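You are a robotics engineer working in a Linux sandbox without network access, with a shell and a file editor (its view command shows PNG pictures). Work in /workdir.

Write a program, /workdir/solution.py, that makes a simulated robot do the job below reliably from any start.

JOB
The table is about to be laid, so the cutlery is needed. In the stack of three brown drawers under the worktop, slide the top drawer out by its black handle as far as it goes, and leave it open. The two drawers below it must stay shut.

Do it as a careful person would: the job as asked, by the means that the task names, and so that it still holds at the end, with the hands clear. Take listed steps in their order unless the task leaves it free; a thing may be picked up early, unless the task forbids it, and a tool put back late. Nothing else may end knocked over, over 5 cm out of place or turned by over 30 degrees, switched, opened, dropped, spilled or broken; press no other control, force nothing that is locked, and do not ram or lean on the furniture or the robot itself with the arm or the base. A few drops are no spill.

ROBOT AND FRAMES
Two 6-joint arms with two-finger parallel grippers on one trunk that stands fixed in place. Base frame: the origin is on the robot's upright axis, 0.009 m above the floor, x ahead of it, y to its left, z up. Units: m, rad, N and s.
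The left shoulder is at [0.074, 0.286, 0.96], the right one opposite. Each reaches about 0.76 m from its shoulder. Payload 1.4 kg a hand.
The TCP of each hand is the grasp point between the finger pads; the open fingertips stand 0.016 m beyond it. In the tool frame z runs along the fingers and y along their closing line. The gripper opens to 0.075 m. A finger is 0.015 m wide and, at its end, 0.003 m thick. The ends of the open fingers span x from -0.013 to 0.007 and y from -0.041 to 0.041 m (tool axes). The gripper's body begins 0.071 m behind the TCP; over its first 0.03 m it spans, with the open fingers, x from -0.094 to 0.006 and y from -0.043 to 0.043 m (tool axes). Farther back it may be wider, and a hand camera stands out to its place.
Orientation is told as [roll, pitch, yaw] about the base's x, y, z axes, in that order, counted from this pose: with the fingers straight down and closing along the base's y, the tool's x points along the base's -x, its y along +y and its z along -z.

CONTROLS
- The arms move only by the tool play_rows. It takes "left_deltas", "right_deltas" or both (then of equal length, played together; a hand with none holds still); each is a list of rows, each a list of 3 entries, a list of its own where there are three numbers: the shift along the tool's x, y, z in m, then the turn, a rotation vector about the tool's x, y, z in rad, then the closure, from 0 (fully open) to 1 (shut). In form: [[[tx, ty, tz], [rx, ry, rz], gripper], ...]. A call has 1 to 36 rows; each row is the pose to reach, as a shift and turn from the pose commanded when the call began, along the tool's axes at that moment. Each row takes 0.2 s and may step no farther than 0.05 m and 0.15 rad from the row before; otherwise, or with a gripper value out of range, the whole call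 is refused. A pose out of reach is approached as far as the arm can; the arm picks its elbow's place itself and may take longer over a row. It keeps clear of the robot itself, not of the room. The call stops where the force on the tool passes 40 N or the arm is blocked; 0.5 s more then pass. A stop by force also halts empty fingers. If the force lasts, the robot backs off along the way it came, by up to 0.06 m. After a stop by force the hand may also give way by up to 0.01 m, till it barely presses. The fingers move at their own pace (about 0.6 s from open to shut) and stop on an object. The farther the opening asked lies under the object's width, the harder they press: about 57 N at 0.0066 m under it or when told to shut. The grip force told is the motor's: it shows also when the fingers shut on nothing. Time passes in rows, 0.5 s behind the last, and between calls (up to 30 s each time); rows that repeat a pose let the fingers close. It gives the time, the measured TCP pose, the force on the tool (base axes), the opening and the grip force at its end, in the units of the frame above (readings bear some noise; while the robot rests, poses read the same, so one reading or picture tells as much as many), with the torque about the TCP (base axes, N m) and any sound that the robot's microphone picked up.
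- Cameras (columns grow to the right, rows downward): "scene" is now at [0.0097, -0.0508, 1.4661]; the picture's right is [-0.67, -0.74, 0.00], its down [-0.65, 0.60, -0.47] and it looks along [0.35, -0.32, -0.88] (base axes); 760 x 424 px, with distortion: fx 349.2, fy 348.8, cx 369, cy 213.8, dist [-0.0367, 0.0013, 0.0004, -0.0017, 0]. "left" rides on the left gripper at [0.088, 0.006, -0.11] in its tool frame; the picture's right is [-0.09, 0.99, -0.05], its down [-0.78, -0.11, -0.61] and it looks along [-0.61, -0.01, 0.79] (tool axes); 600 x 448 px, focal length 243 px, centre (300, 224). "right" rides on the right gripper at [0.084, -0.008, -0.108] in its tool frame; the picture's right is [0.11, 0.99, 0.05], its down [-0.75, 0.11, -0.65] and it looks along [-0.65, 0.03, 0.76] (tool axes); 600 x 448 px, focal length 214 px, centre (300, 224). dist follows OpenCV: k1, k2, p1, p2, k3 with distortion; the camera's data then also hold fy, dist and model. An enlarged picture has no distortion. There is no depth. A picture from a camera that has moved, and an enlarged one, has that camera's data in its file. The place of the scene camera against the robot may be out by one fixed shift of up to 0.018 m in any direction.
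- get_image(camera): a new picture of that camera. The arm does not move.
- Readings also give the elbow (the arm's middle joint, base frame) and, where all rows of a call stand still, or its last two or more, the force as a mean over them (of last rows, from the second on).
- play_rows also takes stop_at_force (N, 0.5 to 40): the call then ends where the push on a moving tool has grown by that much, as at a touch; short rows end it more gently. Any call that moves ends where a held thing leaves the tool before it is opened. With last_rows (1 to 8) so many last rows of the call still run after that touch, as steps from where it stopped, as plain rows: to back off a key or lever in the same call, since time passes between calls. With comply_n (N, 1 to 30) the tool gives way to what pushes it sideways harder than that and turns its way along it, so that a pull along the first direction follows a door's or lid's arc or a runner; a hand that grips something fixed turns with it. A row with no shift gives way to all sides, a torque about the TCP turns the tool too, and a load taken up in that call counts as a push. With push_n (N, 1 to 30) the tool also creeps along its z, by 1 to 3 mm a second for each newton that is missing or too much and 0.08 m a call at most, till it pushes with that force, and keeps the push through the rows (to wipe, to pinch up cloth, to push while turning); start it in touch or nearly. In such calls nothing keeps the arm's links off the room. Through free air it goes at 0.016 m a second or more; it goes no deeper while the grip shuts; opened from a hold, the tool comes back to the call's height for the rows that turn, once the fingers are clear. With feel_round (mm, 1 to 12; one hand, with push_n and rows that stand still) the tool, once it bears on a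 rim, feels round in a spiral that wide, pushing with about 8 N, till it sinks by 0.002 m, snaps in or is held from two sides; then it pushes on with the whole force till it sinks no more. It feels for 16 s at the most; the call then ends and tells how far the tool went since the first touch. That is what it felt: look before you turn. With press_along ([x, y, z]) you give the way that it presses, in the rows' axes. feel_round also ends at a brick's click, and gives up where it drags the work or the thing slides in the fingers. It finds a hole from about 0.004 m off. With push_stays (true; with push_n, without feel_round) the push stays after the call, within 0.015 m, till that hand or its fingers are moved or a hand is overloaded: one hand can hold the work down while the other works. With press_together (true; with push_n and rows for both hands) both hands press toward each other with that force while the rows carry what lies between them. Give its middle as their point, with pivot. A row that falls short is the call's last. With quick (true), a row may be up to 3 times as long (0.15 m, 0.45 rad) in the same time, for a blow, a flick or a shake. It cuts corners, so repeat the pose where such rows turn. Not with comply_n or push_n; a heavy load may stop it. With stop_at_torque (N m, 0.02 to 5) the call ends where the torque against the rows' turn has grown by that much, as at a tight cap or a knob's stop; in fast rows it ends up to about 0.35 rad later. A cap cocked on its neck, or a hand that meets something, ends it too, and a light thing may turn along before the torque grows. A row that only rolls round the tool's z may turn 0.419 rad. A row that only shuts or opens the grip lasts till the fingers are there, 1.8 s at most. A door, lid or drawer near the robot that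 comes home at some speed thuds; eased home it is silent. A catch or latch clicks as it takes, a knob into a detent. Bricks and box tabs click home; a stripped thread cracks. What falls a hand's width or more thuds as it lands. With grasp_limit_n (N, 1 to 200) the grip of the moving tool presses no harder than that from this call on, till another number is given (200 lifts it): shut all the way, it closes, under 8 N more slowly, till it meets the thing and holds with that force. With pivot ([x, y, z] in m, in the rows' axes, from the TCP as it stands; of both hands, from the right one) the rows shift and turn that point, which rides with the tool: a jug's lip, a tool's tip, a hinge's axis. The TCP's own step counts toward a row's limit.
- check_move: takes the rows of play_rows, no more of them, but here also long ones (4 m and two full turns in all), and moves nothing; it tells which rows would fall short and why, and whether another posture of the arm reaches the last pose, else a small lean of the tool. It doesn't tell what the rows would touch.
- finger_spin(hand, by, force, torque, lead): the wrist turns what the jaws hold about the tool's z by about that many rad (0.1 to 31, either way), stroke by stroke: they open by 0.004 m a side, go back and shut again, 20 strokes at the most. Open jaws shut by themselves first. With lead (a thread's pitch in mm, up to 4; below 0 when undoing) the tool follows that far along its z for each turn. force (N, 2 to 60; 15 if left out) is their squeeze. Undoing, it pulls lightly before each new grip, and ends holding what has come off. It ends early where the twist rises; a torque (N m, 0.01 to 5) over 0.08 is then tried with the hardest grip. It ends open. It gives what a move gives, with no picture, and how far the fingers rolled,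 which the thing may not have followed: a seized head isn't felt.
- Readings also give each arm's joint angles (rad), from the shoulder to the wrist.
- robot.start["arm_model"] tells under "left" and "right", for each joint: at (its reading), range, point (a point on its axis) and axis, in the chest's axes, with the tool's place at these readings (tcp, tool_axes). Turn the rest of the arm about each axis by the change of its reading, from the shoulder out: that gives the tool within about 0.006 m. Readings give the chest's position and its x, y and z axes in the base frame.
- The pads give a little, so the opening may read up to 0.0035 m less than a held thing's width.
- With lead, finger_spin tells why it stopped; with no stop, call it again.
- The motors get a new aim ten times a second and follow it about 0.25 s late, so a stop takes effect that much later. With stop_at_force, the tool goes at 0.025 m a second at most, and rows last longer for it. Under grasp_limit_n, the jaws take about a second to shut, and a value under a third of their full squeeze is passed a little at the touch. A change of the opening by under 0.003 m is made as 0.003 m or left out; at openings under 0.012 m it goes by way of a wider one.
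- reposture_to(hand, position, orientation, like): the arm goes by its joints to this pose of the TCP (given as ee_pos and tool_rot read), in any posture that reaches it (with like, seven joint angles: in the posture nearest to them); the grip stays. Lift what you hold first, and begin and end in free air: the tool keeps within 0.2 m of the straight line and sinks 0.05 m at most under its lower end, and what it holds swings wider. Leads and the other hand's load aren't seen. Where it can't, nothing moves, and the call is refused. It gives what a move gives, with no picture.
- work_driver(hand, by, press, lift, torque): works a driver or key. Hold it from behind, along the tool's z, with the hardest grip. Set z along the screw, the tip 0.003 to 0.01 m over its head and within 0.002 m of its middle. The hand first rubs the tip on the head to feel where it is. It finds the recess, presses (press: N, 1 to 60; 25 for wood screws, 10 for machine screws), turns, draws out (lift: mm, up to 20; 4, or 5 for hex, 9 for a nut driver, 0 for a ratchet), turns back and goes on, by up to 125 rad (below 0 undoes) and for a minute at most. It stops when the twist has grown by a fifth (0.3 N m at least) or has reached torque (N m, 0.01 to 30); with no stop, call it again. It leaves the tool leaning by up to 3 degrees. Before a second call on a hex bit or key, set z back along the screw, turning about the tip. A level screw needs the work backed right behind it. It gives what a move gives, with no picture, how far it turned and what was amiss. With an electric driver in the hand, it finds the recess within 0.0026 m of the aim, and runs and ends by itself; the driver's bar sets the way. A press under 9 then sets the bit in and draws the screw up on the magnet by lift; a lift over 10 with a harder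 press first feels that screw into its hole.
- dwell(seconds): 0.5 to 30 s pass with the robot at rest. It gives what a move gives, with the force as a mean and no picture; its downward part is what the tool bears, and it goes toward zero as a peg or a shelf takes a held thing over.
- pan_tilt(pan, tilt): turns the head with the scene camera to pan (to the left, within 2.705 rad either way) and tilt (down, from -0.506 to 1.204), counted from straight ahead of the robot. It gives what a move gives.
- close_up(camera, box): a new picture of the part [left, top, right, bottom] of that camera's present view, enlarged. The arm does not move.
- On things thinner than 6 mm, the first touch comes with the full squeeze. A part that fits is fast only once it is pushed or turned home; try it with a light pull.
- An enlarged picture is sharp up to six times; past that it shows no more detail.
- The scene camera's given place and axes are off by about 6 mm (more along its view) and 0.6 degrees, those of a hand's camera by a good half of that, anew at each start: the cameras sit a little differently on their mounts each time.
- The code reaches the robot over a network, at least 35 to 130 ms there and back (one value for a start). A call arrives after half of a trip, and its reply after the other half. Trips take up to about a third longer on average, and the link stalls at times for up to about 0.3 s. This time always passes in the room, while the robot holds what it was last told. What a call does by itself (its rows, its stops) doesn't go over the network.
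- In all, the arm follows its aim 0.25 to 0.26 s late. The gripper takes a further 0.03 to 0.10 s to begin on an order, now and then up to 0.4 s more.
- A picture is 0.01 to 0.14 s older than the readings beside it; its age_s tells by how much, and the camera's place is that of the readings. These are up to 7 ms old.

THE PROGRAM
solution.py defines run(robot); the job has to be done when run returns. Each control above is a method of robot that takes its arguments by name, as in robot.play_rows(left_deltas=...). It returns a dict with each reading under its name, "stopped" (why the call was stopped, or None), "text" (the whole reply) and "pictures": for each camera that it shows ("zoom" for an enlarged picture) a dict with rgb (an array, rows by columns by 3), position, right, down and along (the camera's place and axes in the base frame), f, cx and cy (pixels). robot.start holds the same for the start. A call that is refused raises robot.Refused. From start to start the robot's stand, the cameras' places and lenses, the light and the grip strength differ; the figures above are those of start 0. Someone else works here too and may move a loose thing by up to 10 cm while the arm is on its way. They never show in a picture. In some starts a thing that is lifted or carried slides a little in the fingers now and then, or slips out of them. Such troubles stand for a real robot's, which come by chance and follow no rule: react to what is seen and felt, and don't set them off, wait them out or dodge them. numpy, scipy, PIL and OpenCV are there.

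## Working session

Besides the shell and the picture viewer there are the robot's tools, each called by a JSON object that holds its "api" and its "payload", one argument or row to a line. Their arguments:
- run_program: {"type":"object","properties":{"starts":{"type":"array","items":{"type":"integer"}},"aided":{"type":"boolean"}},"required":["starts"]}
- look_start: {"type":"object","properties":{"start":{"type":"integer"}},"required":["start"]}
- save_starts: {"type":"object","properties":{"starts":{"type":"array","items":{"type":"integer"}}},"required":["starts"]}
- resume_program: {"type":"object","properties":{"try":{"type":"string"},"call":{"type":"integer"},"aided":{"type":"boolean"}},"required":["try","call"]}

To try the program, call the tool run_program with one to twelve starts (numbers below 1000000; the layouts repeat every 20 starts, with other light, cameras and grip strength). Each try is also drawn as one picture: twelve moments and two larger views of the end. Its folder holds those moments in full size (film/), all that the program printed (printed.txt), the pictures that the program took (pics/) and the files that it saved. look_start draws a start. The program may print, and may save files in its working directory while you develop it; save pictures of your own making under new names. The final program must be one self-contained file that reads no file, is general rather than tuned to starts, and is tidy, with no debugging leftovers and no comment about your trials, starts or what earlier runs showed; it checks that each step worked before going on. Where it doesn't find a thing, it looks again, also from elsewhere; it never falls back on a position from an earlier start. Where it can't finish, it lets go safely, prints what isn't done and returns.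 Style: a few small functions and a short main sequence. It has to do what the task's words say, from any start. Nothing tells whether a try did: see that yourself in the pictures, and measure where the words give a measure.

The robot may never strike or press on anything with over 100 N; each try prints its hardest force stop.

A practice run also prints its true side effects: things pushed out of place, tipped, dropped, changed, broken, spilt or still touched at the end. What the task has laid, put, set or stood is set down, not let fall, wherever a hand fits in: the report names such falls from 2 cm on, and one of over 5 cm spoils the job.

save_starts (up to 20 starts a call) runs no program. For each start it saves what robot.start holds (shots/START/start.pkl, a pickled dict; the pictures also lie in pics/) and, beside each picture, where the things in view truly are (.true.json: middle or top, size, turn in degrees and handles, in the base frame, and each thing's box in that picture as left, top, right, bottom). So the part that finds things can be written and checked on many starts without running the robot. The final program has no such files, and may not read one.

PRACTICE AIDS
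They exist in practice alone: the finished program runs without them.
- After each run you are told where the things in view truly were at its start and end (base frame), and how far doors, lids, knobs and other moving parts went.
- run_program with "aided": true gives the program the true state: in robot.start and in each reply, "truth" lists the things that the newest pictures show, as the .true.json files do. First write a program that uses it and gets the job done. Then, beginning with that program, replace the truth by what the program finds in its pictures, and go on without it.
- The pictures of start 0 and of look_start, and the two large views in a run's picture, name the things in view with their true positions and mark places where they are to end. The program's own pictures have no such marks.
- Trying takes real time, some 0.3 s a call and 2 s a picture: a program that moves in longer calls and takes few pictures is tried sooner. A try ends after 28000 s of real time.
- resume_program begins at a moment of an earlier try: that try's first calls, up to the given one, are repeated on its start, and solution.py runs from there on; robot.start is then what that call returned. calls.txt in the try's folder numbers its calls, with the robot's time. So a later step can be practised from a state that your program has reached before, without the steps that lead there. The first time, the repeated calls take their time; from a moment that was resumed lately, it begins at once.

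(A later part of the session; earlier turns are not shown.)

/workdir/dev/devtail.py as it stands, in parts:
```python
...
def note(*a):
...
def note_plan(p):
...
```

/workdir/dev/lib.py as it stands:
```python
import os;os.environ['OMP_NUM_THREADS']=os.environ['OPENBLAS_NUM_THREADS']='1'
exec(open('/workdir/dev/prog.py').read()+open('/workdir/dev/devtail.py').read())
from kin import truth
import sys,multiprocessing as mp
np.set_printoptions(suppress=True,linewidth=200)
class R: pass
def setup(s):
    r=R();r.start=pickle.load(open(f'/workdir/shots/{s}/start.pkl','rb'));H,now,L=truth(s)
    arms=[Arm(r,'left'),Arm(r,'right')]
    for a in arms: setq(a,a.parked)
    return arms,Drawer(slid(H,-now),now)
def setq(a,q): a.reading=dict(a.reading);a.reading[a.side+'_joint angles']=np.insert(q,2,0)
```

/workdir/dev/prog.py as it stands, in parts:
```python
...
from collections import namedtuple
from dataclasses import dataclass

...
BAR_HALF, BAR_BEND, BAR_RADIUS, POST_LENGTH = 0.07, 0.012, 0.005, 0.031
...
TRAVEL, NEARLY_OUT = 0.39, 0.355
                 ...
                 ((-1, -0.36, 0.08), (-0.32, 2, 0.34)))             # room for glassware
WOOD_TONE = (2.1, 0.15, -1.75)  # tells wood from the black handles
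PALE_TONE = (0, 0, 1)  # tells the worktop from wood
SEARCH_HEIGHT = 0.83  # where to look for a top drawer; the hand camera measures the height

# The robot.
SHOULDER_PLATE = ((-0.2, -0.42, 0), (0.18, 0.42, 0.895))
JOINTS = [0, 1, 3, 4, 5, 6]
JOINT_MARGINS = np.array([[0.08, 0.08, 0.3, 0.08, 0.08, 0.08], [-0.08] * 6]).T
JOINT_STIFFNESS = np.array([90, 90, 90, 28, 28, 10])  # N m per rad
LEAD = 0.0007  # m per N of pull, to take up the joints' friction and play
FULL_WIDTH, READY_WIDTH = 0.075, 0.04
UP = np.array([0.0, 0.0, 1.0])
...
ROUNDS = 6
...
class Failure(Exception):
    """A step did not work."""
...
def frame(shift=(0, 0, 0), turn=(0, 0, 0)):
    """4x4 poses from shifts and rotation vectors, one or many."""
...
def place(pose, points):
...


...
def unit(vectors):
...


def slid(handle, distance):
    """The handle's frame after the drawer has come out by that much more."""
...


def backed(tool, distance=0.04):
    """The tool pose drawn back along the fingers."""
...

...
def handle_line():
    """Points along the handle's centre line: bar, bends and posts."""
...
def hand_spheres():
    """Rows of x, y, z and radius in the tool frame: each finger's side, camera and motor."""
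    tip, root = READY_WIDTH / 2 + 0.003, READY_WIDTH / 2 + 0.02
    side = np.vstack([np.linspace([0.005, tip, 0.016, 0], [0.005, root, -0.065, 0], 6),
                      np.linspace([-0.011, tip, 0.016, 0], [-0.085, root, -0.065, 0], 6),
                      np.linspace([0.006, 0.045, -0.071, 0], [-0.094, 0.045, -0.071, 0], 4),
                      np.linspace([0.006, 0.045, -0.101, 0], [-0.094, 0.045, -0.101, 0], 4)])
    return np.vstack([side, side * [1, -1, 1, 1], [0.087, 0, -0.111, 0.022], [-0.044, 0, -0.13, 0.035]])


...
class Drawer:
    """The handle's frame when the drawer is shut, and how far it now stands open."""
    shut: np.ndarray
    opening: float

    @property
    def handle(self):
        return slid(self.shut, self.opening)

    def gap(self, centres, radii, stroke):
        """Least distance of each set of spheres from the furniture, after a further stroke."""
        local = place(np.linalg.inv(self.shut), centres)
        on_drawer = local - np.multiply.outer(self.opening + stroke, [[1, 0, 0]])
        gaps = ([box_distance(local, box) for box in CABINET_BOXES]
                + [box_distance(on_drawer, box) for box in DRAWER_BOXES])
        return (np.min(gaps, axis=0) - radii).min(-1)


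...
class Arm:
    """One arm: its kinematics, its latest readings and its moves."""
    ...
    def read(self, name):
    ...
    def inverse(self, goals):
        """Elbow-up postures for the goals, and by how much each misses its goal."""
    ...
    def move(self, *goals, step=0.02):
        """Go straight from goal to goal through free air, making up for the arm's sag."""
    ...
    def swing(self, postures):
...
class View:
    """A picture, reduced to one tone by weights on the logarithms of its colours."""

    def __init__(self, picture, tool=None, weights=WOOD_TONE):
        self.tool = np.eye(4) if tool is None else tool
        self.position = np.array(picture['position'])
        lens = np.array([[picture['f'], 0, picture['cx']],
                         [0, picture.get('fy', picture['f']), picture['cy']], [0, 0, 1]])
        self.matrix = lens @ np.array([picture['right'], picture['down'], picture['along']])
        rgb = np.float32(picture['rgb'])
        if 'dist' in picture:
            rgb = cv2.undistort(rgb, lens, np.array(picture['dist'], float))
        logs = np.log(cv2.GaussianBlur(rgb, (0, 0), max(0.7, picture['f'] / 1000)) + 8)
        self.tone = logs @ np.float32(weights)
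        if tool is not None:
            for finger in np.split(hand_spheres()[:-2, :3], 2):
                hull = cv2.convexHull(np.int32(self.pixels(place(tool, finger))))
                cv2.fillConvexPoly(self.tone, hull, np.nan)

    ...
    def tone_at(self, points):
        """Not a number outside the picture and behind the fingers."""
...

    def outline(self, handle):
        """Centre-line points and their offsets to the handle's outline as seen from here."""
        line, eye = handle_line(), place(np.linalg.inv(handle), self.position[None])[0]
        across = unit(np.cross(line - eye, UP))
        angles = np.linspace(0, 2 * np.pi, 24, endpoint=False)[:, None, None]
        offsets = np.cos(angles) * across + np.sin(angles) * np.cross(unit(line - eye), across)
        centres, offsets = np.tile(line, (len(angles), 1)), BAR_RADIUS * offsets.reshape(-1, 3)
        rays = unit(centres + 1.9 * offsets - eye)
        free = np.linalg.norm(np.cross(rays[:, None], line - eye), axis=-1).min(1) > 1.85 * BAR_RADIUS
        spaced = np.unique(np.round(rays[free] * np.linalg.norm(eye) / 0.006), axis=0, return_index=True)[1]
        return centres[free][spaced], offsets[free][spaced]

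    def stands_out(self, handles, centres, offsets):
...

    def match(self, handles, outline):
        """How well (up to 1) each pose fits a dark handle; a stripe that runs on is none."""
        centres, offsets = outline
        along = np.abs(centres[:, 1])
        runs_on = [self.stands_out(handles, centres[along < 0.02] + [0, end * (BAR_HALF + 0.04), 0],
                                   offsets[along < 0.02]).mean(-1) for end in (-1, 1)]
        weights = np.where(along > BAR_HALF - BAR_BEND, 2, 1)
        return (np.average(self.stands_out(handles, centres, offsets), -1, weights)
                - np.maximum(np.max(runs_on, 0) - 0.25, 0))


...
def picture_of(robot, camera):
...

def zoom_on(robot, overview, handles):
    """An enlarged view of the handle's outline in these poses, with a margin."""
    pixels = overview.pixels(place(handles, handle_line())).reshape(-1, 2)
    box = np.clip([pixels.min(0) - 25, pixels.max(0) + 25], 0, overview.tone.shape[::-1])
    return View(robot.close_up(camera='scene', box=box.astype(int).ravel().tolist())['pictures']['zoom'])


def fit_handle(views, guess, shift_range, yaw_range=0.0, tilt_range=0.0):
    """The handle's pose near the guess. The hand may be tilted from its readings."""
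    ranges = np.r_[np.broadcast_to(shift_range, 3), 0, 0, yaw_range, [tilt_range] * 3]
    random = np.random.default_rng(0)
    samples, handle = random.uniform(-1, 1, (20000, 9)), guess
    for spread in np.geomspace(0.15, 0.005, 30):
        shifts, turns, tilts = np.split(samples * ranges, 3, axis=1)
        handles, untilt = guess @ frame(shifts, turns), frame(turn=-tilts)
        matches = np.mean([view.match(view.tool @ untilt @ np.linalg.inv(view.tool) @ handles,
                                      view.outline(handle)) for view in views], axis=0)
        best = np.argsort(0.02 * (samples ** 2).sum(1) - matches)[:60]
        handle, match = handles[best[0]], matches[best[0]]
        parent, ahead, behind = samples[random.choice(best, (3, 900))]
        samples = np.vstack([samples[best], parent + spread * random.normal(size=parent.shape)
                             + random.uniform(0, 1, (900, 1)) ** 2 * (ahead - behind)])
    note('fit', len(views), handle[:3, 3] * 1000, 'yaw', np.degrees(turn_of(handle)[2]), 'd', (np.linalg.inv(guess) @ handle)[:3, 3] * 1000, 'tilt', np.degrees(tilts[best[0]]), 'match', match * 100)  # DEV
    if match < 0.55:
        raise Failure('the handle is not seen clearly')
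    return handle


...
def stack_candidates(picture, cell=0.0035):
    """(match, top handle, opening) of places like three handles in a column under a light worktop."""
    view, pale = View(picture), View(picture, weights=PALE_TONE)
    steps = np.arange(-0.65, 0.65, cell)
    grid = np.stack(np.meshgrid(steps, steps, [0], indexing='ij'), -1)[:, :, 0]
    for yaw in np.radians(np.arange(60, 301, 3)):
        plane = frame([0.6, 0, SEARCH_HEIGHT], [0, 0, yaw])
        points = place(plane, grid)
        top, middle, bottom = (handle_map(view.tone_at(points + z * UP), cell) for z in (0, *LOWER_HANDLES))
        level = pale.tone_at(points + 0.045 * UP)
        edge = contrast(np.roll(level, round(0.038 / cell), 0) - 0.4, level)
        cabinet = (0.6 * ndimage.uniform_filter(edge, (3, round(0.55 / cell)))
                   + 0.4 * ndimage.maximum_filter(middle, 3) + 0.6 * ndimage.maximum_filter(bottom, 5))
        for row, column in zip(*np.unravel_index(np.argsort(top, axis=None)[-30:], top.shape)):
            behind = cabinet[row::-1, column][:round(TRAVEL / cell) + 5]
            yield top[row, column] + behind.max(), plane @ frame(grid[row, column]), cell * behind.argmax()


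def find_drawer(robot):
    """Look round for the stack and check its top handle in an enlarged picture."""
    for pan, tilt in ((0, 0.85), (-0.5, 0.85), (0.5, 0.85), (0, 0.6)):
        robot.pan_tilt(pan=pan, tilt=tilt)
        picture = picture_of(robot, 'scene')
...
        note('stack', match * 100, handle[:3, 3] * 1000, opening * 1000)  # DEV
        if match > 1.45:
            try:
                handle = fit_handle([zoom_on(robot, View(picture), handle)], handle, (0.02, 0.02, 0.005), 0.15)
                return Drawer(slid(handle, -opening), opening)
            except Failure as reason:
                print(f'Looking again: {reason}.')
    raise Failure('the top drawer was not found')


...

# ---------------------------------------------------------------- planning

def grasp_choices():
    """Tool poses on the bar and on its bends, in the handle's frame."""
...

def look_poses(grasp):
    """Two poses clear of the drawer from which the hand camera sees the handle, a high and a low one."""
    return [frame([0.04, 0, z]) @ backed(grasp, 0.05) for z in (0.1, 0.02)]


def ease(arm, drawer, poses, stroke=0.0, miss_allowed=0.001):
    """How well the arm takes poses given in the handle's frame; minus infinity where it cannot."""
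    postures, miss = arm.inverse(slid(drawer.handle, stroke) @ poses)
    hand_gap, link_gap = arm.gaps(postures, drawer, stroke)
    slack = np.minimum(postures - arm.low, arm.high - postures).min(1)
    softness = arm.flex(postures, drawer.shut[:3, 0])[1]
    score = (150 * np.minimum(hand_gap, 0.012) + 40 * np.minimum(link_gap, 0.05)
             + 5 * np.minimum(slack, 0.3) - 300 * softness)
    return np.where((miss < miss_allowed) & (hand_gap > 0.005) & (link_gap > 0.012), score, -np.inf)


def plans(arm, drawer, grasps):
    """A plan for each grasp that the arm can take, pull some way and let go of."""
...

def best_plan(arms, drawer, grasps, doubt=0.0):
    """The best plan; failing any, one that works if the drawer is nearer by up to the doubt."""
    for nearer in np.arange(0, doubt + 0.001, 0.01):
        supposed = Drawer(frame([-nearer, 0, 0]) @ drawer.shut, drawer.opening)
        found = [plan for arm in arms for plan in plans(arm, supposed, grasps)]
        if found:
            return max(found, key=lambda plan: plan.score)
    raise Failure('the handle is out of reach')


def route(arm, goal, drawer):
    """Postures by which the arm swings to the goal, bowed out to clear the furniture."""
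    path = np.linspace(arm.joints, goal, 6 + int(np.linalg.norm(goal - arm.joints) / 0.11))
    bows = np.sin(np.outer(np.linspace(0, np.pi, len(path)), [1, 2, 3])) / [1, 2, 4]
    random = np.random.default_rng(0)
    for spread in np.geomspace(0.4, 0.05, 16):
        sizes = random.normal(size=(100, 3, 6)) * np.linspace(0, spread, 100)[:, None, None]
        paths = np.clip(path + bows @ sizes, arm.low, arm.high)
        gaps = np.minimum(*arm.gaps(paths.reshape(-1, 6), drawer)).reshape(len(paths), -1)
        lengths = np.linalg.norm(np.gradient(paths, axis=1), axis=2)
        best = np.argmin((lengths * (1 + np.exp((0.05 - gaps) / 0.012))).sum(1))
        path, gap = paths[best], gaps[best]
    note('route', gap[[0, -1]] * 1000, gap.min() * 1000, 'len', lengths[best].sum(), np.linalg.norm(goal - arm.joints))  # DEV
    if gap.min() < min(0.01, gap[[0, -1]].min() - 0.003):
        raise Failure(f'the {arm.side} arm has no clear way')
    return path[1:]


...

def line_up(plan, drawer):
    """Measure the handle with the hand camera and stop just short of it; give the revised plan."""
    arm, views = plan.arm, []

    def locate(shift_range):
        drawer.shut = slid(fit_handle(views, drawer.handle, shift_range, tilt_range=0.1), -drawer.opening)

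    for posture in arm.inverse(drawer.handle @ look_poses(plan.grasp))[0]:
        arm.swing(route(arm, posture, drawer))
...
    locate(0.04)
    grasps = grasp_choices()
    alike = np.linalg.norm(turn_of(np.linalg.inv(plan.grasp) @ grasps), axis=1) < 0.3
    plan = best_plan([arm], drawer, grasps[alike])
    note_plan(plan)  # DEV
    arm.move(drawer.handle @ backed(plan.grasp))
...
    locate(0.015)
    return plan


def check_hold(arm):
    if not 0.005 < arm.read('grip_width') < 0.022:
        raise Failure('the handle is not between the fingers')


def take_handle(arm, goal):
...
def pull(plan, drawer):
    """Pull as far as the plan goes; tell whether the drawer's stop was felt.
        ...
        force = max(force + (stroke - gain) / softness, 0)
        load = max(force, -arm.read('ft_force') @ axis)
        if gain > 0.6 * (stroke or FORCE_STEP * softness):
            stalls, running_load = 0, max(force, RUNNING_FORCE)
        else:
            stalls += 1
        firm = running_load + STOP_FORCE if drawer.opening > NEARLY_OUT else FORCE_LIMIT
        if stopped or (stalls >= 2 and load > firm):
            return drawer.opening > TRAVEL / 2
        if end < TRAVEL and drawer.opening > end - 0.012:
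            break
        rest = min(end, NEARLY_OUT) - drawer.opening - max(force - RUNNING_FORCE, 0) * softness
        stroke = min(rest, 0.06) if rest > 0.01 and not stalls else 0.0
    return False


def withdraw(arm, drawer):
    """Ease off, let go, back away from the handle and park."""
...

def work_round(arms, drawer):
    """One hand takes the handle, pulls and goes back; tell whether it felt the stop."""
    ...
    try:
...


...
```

View /workdir/pics/ov.png

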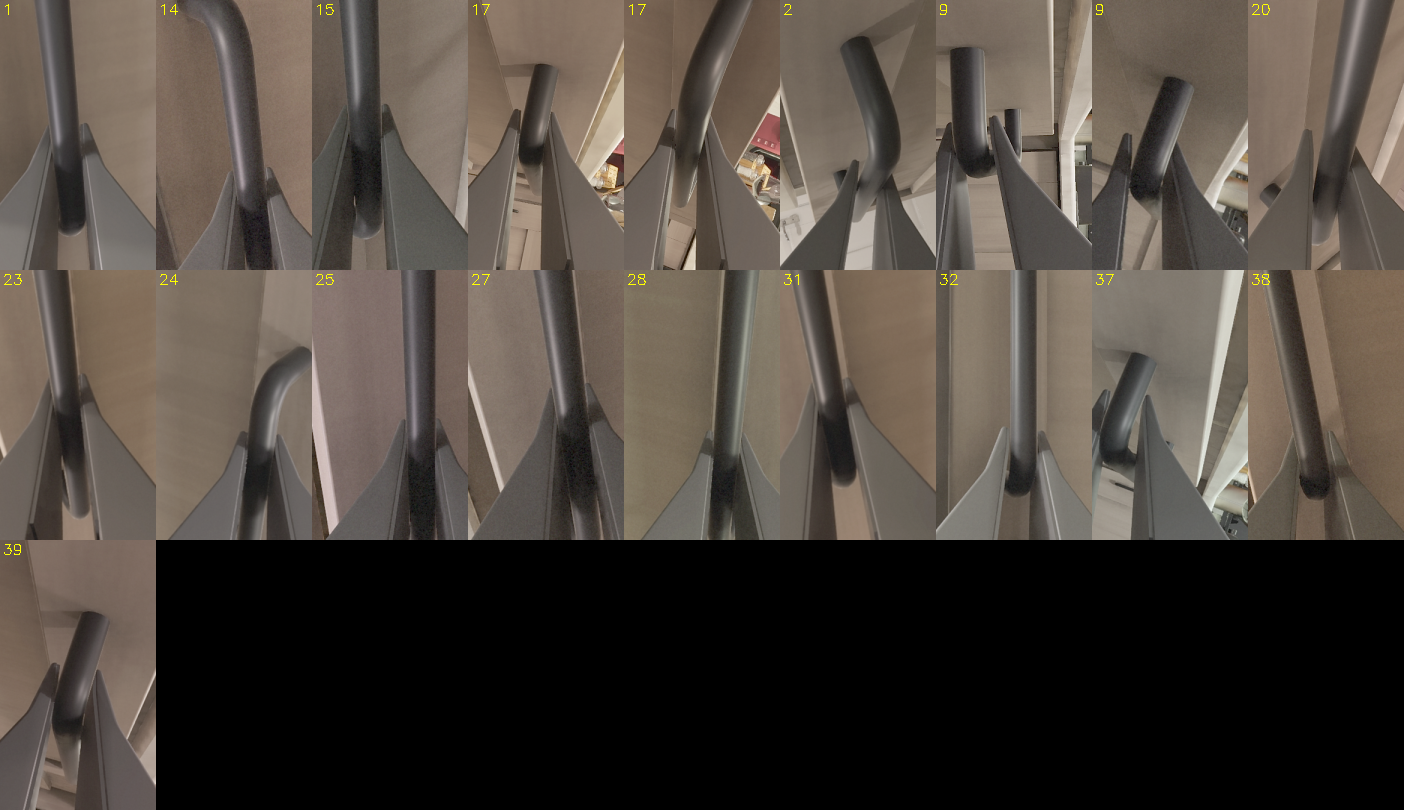

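```bash
cd /workdir/dev; python3 - <<'E'
s=open('prog.py').read()
def swap(a,b,new):
    global s
    i=s.index(a);j=s.index(b,i) if b else len(s);s=s[:i]+new+s[j:]
def rep(a,b):
    global s
    assert a in s,a
    s=s.replace(a,b)
swap("WOOD_TONE =","# The robot.",'''SEARCH_HEIGHT = 0.83  # where to look for a top drawer; the hand camera measures the height

# Weights on log red, green and blue.
NEAR_TONE = (2.1, 0.15, -1.75)  # tells brown wood from a black handle, shine or not
FAR_TONE = (1.2, 0.3, -0.5)     # the same where a handle is only a few pixels thick
PALE_TONE = (0, 0, 1)           # tells the worktop from wood

''')
rep("FULL_WIDTH, READY_WIDTH =","HAND_CAMERA, WRIST = np.array([0.087, 0, -0.111]), np.array([-0.044, 0, -0.13])  # tool frame\nHEAD_POSES = ((0, 0.85), (-0.5, 0.85), (0.5, 0.85), (0, 0.6), (0, 1.1))\nFULL_WIDTH, READY_WIDTH =")
rep("[0.087, 0, -0.111, 0.022], [-0.044, 0, -0.13, 0.035]","[*HAND_CAMERA, 0.022], [*WRIST, 0.035]")
rep('''    """The handle's frame when the drawer is shut, and how far it now stands open."""
    shut: np.ndarray
    opening: float
''','''    sighted: np.ndarray  # the handle's frame with the drawer shut, by the head camera
    shut: np.ndarray     # the same by the latest measurement
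    opening: float
''')
rep("weights=WOOD_TONE","weights=NEAR_TONE")
rep("View(picture), View(picture, weights=PALE_TONE)","View(picture, weights=FAR_TONE), View(picture, weights=PALE_TONE)")
rep("        spaced = np.unique(","""        free &= np.isfinite(self.tone_at(place(handle, centres + 1.9 * offsets)))
        if not free.any():
            raise Failure('the handle is out of view')
        spaced = np.unique(""")
swap("        along = np.abs(centres[:, 1])","        return (np.average(self.stands_out",'''        eye = place(np.linalg.inv(handles[0]), self.position[None])[0]
        sides = np.outer([-1, 1] * 6, BAR_RADIUS * unit(np.cross(eye, [0, 1, 0])))
        beyond = np.outer(BAR_HALF + np.linspace(0.02, 0.06, 12), [0, 1, 0])
        runs_on = [self.stands_out(handles, end * beyond, sides).mean(-1) for end in (-1, 1)]
        weights = np.where(np.abs(centres[:, 1]) > BAR_HALF - BAR_BEND, 2, 1)
''')
# one eye, taken from the first pose
rep("    def outline(self, handle):","    def outline(self, handle, eye):")
rep("        line, eye = handle_line(), place(np.linalg.inv(handle), self.position[None])[0]\n","        line = handle_line()\n")
rep("def match(self, handles, outline):","def match(self, handles):")
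rep('''        centres, offsets = outline
        eye = place(np.linalg.inv(handles[0]), self.position[None])[0]
''','''        eye = place(np.linalg.inv(handles[0]), self.position[None])[0]
        centres, offsets = self.outline(handles[0], eye)
''')
rep("    samples, handle = random.uniform(-1, 1, (20000, 9)), guess\n","    samples = np.vstack([np.zeros(9), random.uniform(-1, 1, (20000, 9))])\n")
rep('''@ handles,
                                      view.outline(handle)) for view in views], axis=0)''','''@ handles)
                           for view in views], axis=0)''')
swap("def find_drawer","# ---------------------------------------------------------------- planning",'''def find_drawer(robot, picture):
    """Find the stack and check its top handle in an enlarged picture."""
    match, handle, opening = max(stack_candidates(picture), key=lambda found: found[0])
    note('stack', match * 100, handle[:3, 3] * 1000, opening * 1000)  # DEV
    if match < 1.3:
        raise Failure('the stack of drawers is not in view')
    handle = fit_handle([zoom_on(robot, picture, handle)], handle, (0.02, 0.02, 0.005), 0.15)
    return Drawer(slid(handle, -opening), slid(handle, -opening), opening)


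def measure_opening(robot, picture, shut):
    """How far the head camera sees the handle out from its shut place."""
    view = zoom_on(robot, picture, slid(shut, [0, TRAVEL]))
    handle = fit_handle([view], slid(shut, TRAVEL / 2), (TRAVEL / 2 + 0.04, 0.025, 0), 0.03)
    return (np.linalg.inv(shut) @ handle)[0, 3]


def look_round(robot, search, *known):
    """Turn the head from pose to pose until the search succeeds."""
    for pan, tilt in HEAD_POSES:
        robot.pan_tilt(pan=pan, tilt=tilt)
        try:
            return search(robot, picture_of(robot, 'scene'), *known)
        except Failure as reason:
            print(f'Looking again: {reason}.')
    raise Failure('the top handle was not found')


''')
swap("def zoom_on","def fit_handle",'''def zoom_on(robot, picture, handles):
    """An enlarged view of the part of the head's picture that holds the handle in these poses."""
    pixels = View(picture).pixels(place(handles, handle_line())).reshape(-1, 2)
    box = np.clip([pixels.min(0) - 25, pixels.max(0) + 25], 0, picture['rgb'].shape[1::-1])
    if (box[1] - box[0]).min() < 30:
        raise Failure('the handle is out of view')
    return View(robot.close_up(camera='scene', box=box.astype(int).ravel().tolist())['pictures']['zoom'])


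''')
swap("def look_poses","def ease",'''def alike(grasp, others):
    return np.array([np.linalg.norm((grasp - other)[:3, :3]) < 0.42 for other in others], bool)


def look_poses(grasp):
    """A high and a low pose clear of the drawer, turned so that the camera sees the whole handle."""
    poses = []
    for height in (0.1, 0.02):
        pose = frame([0.04, 0, height]) @ backed(grasp, 0.05)
        rays = place(np.linalg.inv(pose), handle_line()) - HAND_CAMERA
        turn = np.maximum(np.arctan2(rays[..., 0], rays[..., 2]).max(-1) + 0.12, 0)
        poses.append(pose @ frame(WRIST, np.multiply.outer(turn, [0, 1, 0])) @ frame(-WRIST))
    return poses


''')
swap("def best_plan","def route",'''def best_plan(arms, drawer, grasps, doubt=0.0, failed=()):
    """The best plan; failing any, one that works if the drawer is nearer by up to the doubt."""
    for nearer in np.arange(0, doubt + 0.001, 0.01):
        supposed = replace(drawer, shut=frame([-nearer, 0, 0]) @ drawer.shut)
        found = [plan for arm in arms for plan in plans(arm, supposed, grasps)]
        if found:
            return max(found, key=lambda plan: plan.score - 3 * alike(plan.grasp, failed).sum())
    raise Failure('the handle is out of reach')


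''')
rep("import dataclass","import dataclass, replace")
rep("min(0.01, gap[[0, -1]].min() - 0.003)","min(0.005, gap[[0, -1]].min() - 0.003)")
swap("def line_up","def check_hold",'''def line_up(plan, drawer):
    """Measure the handle with the hand camera and stop just short of it; give the revised plan."""
    arm, views = plan.arm, []

    def look():
        views.append(View(picture_of(arm.robot, arm.side), arm.pose))

    def locate(shut, shift_range):
        handle = fit_handle(views, slid(shut, drawer.opening), shift_range, tilt_range=0.1)
        drawer.shut = slid(handle, -drawer.opening)

    for posture in arm.inverse(drawer.handle @ look_poses(plan.grasp))[0]:
        arm.swing(route(arm, posture, drawer))
        look()
    locate(drawer.sighted, 0.04)
    grasps = grasp_choices()
    plan = best_plan([arm], drawer, grasps[alike(plan.grasp, grasps)])
    note_plan(plan)  # DEV
    arm.move(drawer.handle @ backed(plan.grasp), step=0.012)
    look()
    locate(drawer.shut, 0.015)
    return plan


''')
rep("            return drawer.opening > TRAVEL / 2\n        if end < TRAVEL and","            return drawer.opening > TRAVEL / 2 and gain > -0.015\n        if end < TRAVEL + 0.02 and")
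swap("def work_round",None,'''def work_round(arms, drawer, failed):
    """One hand takes the handle, pulls and goes back; tell whether it felt the stop."""
    plan = best_plan(arms, drawer, grasp_choices(), 0.04, failed)
    note_plan(plan)  # DEV
    try:
        plan = line_up(plan, drawer)
        take_handle(plan.arm, drawer.handle @ plan.grasp)
        return pull(plan, drawer)
    except Failure as reason:
        print(f'Starting over: {reason}.')
        failed.append(plan.grasp)
        return False
    finally:
        withdraw(plan.arm, drawer)


def run(robot):
    arms, failed = [Arm(robot, 'left'), Arm(robot, 'right')], []
    try:
        for arm in arms:
            arm.swing(np.linspace(arm.joints, arm.parked, 20))
        drawer = look_round(robot, find_drawer)
        for _ in range(ROUNDS):
            at_stop = work_round(arms, drawer, failed)
            drawer.opening = look_round(robot, measure_opening, drawer.sighted)
            if at_stop and drawer.opening > NEARLY_OUT:
                print(f'The top drawer is out as far as it goes, {drawer.opening:.2f} m.')
                return
        print(f'Not done: the top drawer is {drawer.opening:.2f} m out and not known to be at its stop.')
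    except (Failure, robot.Refused) as reason:
        print(f'Not done: the top drawer is not known to be fully out, as {reason}.')
''')
open('prog.py','w').write(s)
t=open('lib.py').read().replace("Drawer(slid(H,-now),now)","Drawer(slid(H,-now),slid(H,-now),now)");open('lib.py','w').write(t)
E
python3 tmargin.py hand end; python3 tplan.py | cut -c1-100
```

```text
hand 006:0 88/63 [ 0 -2 -1] | 006:0 81/73 [5 1 2] | 006:12 93/54 [-1 0 2] | 006:12 92/52 [0 0 3] | 006:13 95/75 [ 1 -1 1] | 006:13 92/84 [ 2 -1 3] | 007:1 93/64 [-2 2 1] | 007:1 94/69 [-2 1 1] | 007:10 95/76 [-3 0 -1] | 007:12 92/63 [0 2 3] | 007:12 92/61 [ 4 -7 -2] | 007:6 96/86 [-5 -3 5] | 009:1 90/83 [-2 1 3] | 009:14 96/72 [-3 1 1] | 009:15 94/66 [-1 -2 2] | 009:17 92/78 [0 0 2] | 009:17 94/69 [ 4 -1 3] | 009:2 92/71 [-1 0 -1] | 009:9 94/54 [ 0 -3 2] | 009:9 93/76 [ 0 -2 3] | 010:20 93/60 [ 2 -4 0] | 010:23 92/73 [-3 1 1] | 010:24 83/73 [-1 0 5] | 010:25 95/70 [-1 0 0] | 010:27 94/78 [-1 0 0] | 010:28 89/72 [-2 -4 1] | 010:31 92/70 [-1 0 0] | 010:32 92/85 [ 2 -1 1] | 010:35 85/80 [-2 1 2] | 010:37 94/76 [ 1 -1 2] | 010:38 91/85 [-6 -2 6] | 010:39 95/76 [1 0 1]
0 r y-0.025 yaw  25 dip 40 cam 1 0.06-0.42 sc16.6 j3 1.07 gap [ 6. 59.] look [0. 0.]  89.8 len 2.3 2
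1 l y-0.025 yaw  -0 dip 40 cam 1 0.00-0.42 sc15.2 j3 0.58 gap [ 7. 14.] look [0. 0.]  61.3 len 2.7 2
2 r y0.025 yaw  42 dip 20 cam 1 0.04-0.42 sc16.4 j3 0.88 gap [12. 44.] look [0. 0.]  90.0 len 2.8 2.
3 l y0.000 yaw  -0 dip 20 cam 1 0.05-0.42 sc18.4 j3 0.84 gap [11. 46.] look [0. 0.]  98.9 len 3.0 2.
4 r y-0.025 yaw  -0 dip 20 cam-1 0.07-0.42 sc17.9 j3 0.67 gap [11. 37.] look [0. 0.]  96.5 len 3.1 3
5 l y-0.025 yaw -12 dip 30 cam 1 0.06-0.42 sc17.5 j3 0.98 gap [ 7. 46.] look [0. 0.]  104.4 len 2.7 
6 r y-0.065 yaw -40 dip 10 cam-1 0.00-0.42 sc15.9 j3 0.74 gap [12. 31.] look [0. 0.]  61.1 len 3.4 3
7 l y-0.025 yaw  -0 dip 20 cam 1 0.04-0.42 sc18.3 j3 0.93 gap [11. 52.] look [0. 0.]  101.2 len 3.0 
8 r y0.000 yaw  -0 dip 20 cam-1 0.07-0.42 sc18.5 j3 1.30 gap [11. 65.] look [0. 0.]  106.8 len 3.0 2
9 l y-0.065 yaw -50 dip 10 cam-1 0.06-0.18 sc5.0 j3 1.38 gap [12. 37.] look [0. 0.]  25.1 len 3.1 2.
9 r y-0.065 yaw -40 dip 10 cam-1 0.18-0.42 sc16.5 j3 1.03 gap [12. 50.] look [0. 0.]  94.1 len 3.3 3
10 r y0.000 yaw  48 dip 40 cam 1 0.00-0.38 sc12.4 j3 2.12 gap [ 7. 62.] look [0. 0.]  38.1 len 2.0 1
10 l y0.000 yaw  10 dip 10 cam 1 0.38-0.42 sc18.3 j3 1.52 gap [14. 72.] look [0. 0.]  103.9 len 2.9 
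11 l y-0.025 yaw -12 dip 30 cam 1 0.05-0.42 sc17.5 j3 0.74 gap [ 7. 50.] look [0. 0.]  99.7 len 2.7 
12 r y-0.065 yaw -30 dip  0 cam 1 0.00-0.42 sc14.7 j3 0.56 gap [11. 15.] look [0. 0.]  79.1 len 3.3 
13 l y-0.065 yaw -50 dip 10 cam-1 0.07-0.17 sc4.2 j3 1.23 gap [12. 28.] look [0. 0.]  38.2 len 3.0 2
13 r y-0.065 yaw -25 dip  0 cam 1 0.17-0.42 sc15.6 j3 0.82 gap [11. 28.] look [0. 0.]  79.2 len 3.3 
14 l y0.000 yaw  -0 dip 20 cam 1 0.00-0.42 sc17.9 j3 0.64 gap [11. 38.] look [0. 0.]  71.0 len 3.0 2
15 l y-0.025 yaw -12 dip 30 cam 1 0.00-0.42 sc16.7 j3 0.88 gap [ 7. 21.] look [0. 0.]  65.4 len 2.6 
16 r y-0.065 yaw -25 dip 10 cam 1 0.07-0.42 sc16.2 j3 0.91 gap [ 9. 40.] look [0. 0.]  92.7 len 3.1 
17 r y-0.065 yaw -35 dip 10 cam-1 0.07-0.42 sc16.7 j3 1.01 gap [12. 48.] look [0. 0.]  94.1 len 3.3 
18 r y-0.065 yaw -45 dip 20 cam-1 0.07-0.42 sc16.3 j3 0.84 gap [11. 46.] look [0. 0.]  97.6 len 3.2 
19 r y-0.065 yaw -35 dip 10 cam-1 0.03-0.42 sc16.6 j3 0.98 gap [12. 45.] look [0. 0.]  93.1 len 3.4 multiprocessing.pool.RemoteTraceback: 
"""
Traceback (most recent call last):
  File "/workdir/dev/tmargin.py", line 15, in one
    h=fit_handle(views,H@frame([-.15,.01,0]),(.235,.025,0),.03)
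  File "<string>", line 9, in fit_handle
  File "<string>", line 295, in match
  File "<string>", line 283, in outline
lib.Failure: the handle is out of view
"""

The above exception was the direct cause of the following exception:

Traceback (most recent call last):
  File "/workdir/dev/tmargin.py", line 17, in <module>
    for k in sys.argv[1:]:print(k,re.sub(' +',' ',' | '.join(mp.Pool(2).map(one,[c for c in C if c[1]==k]))))
                                                             ~~~~~~~~~~~~~~^^^^^^^^^^^^^^^^^^^^^^^^^^^^^^^
lib.Failure: the handle is out of view
```

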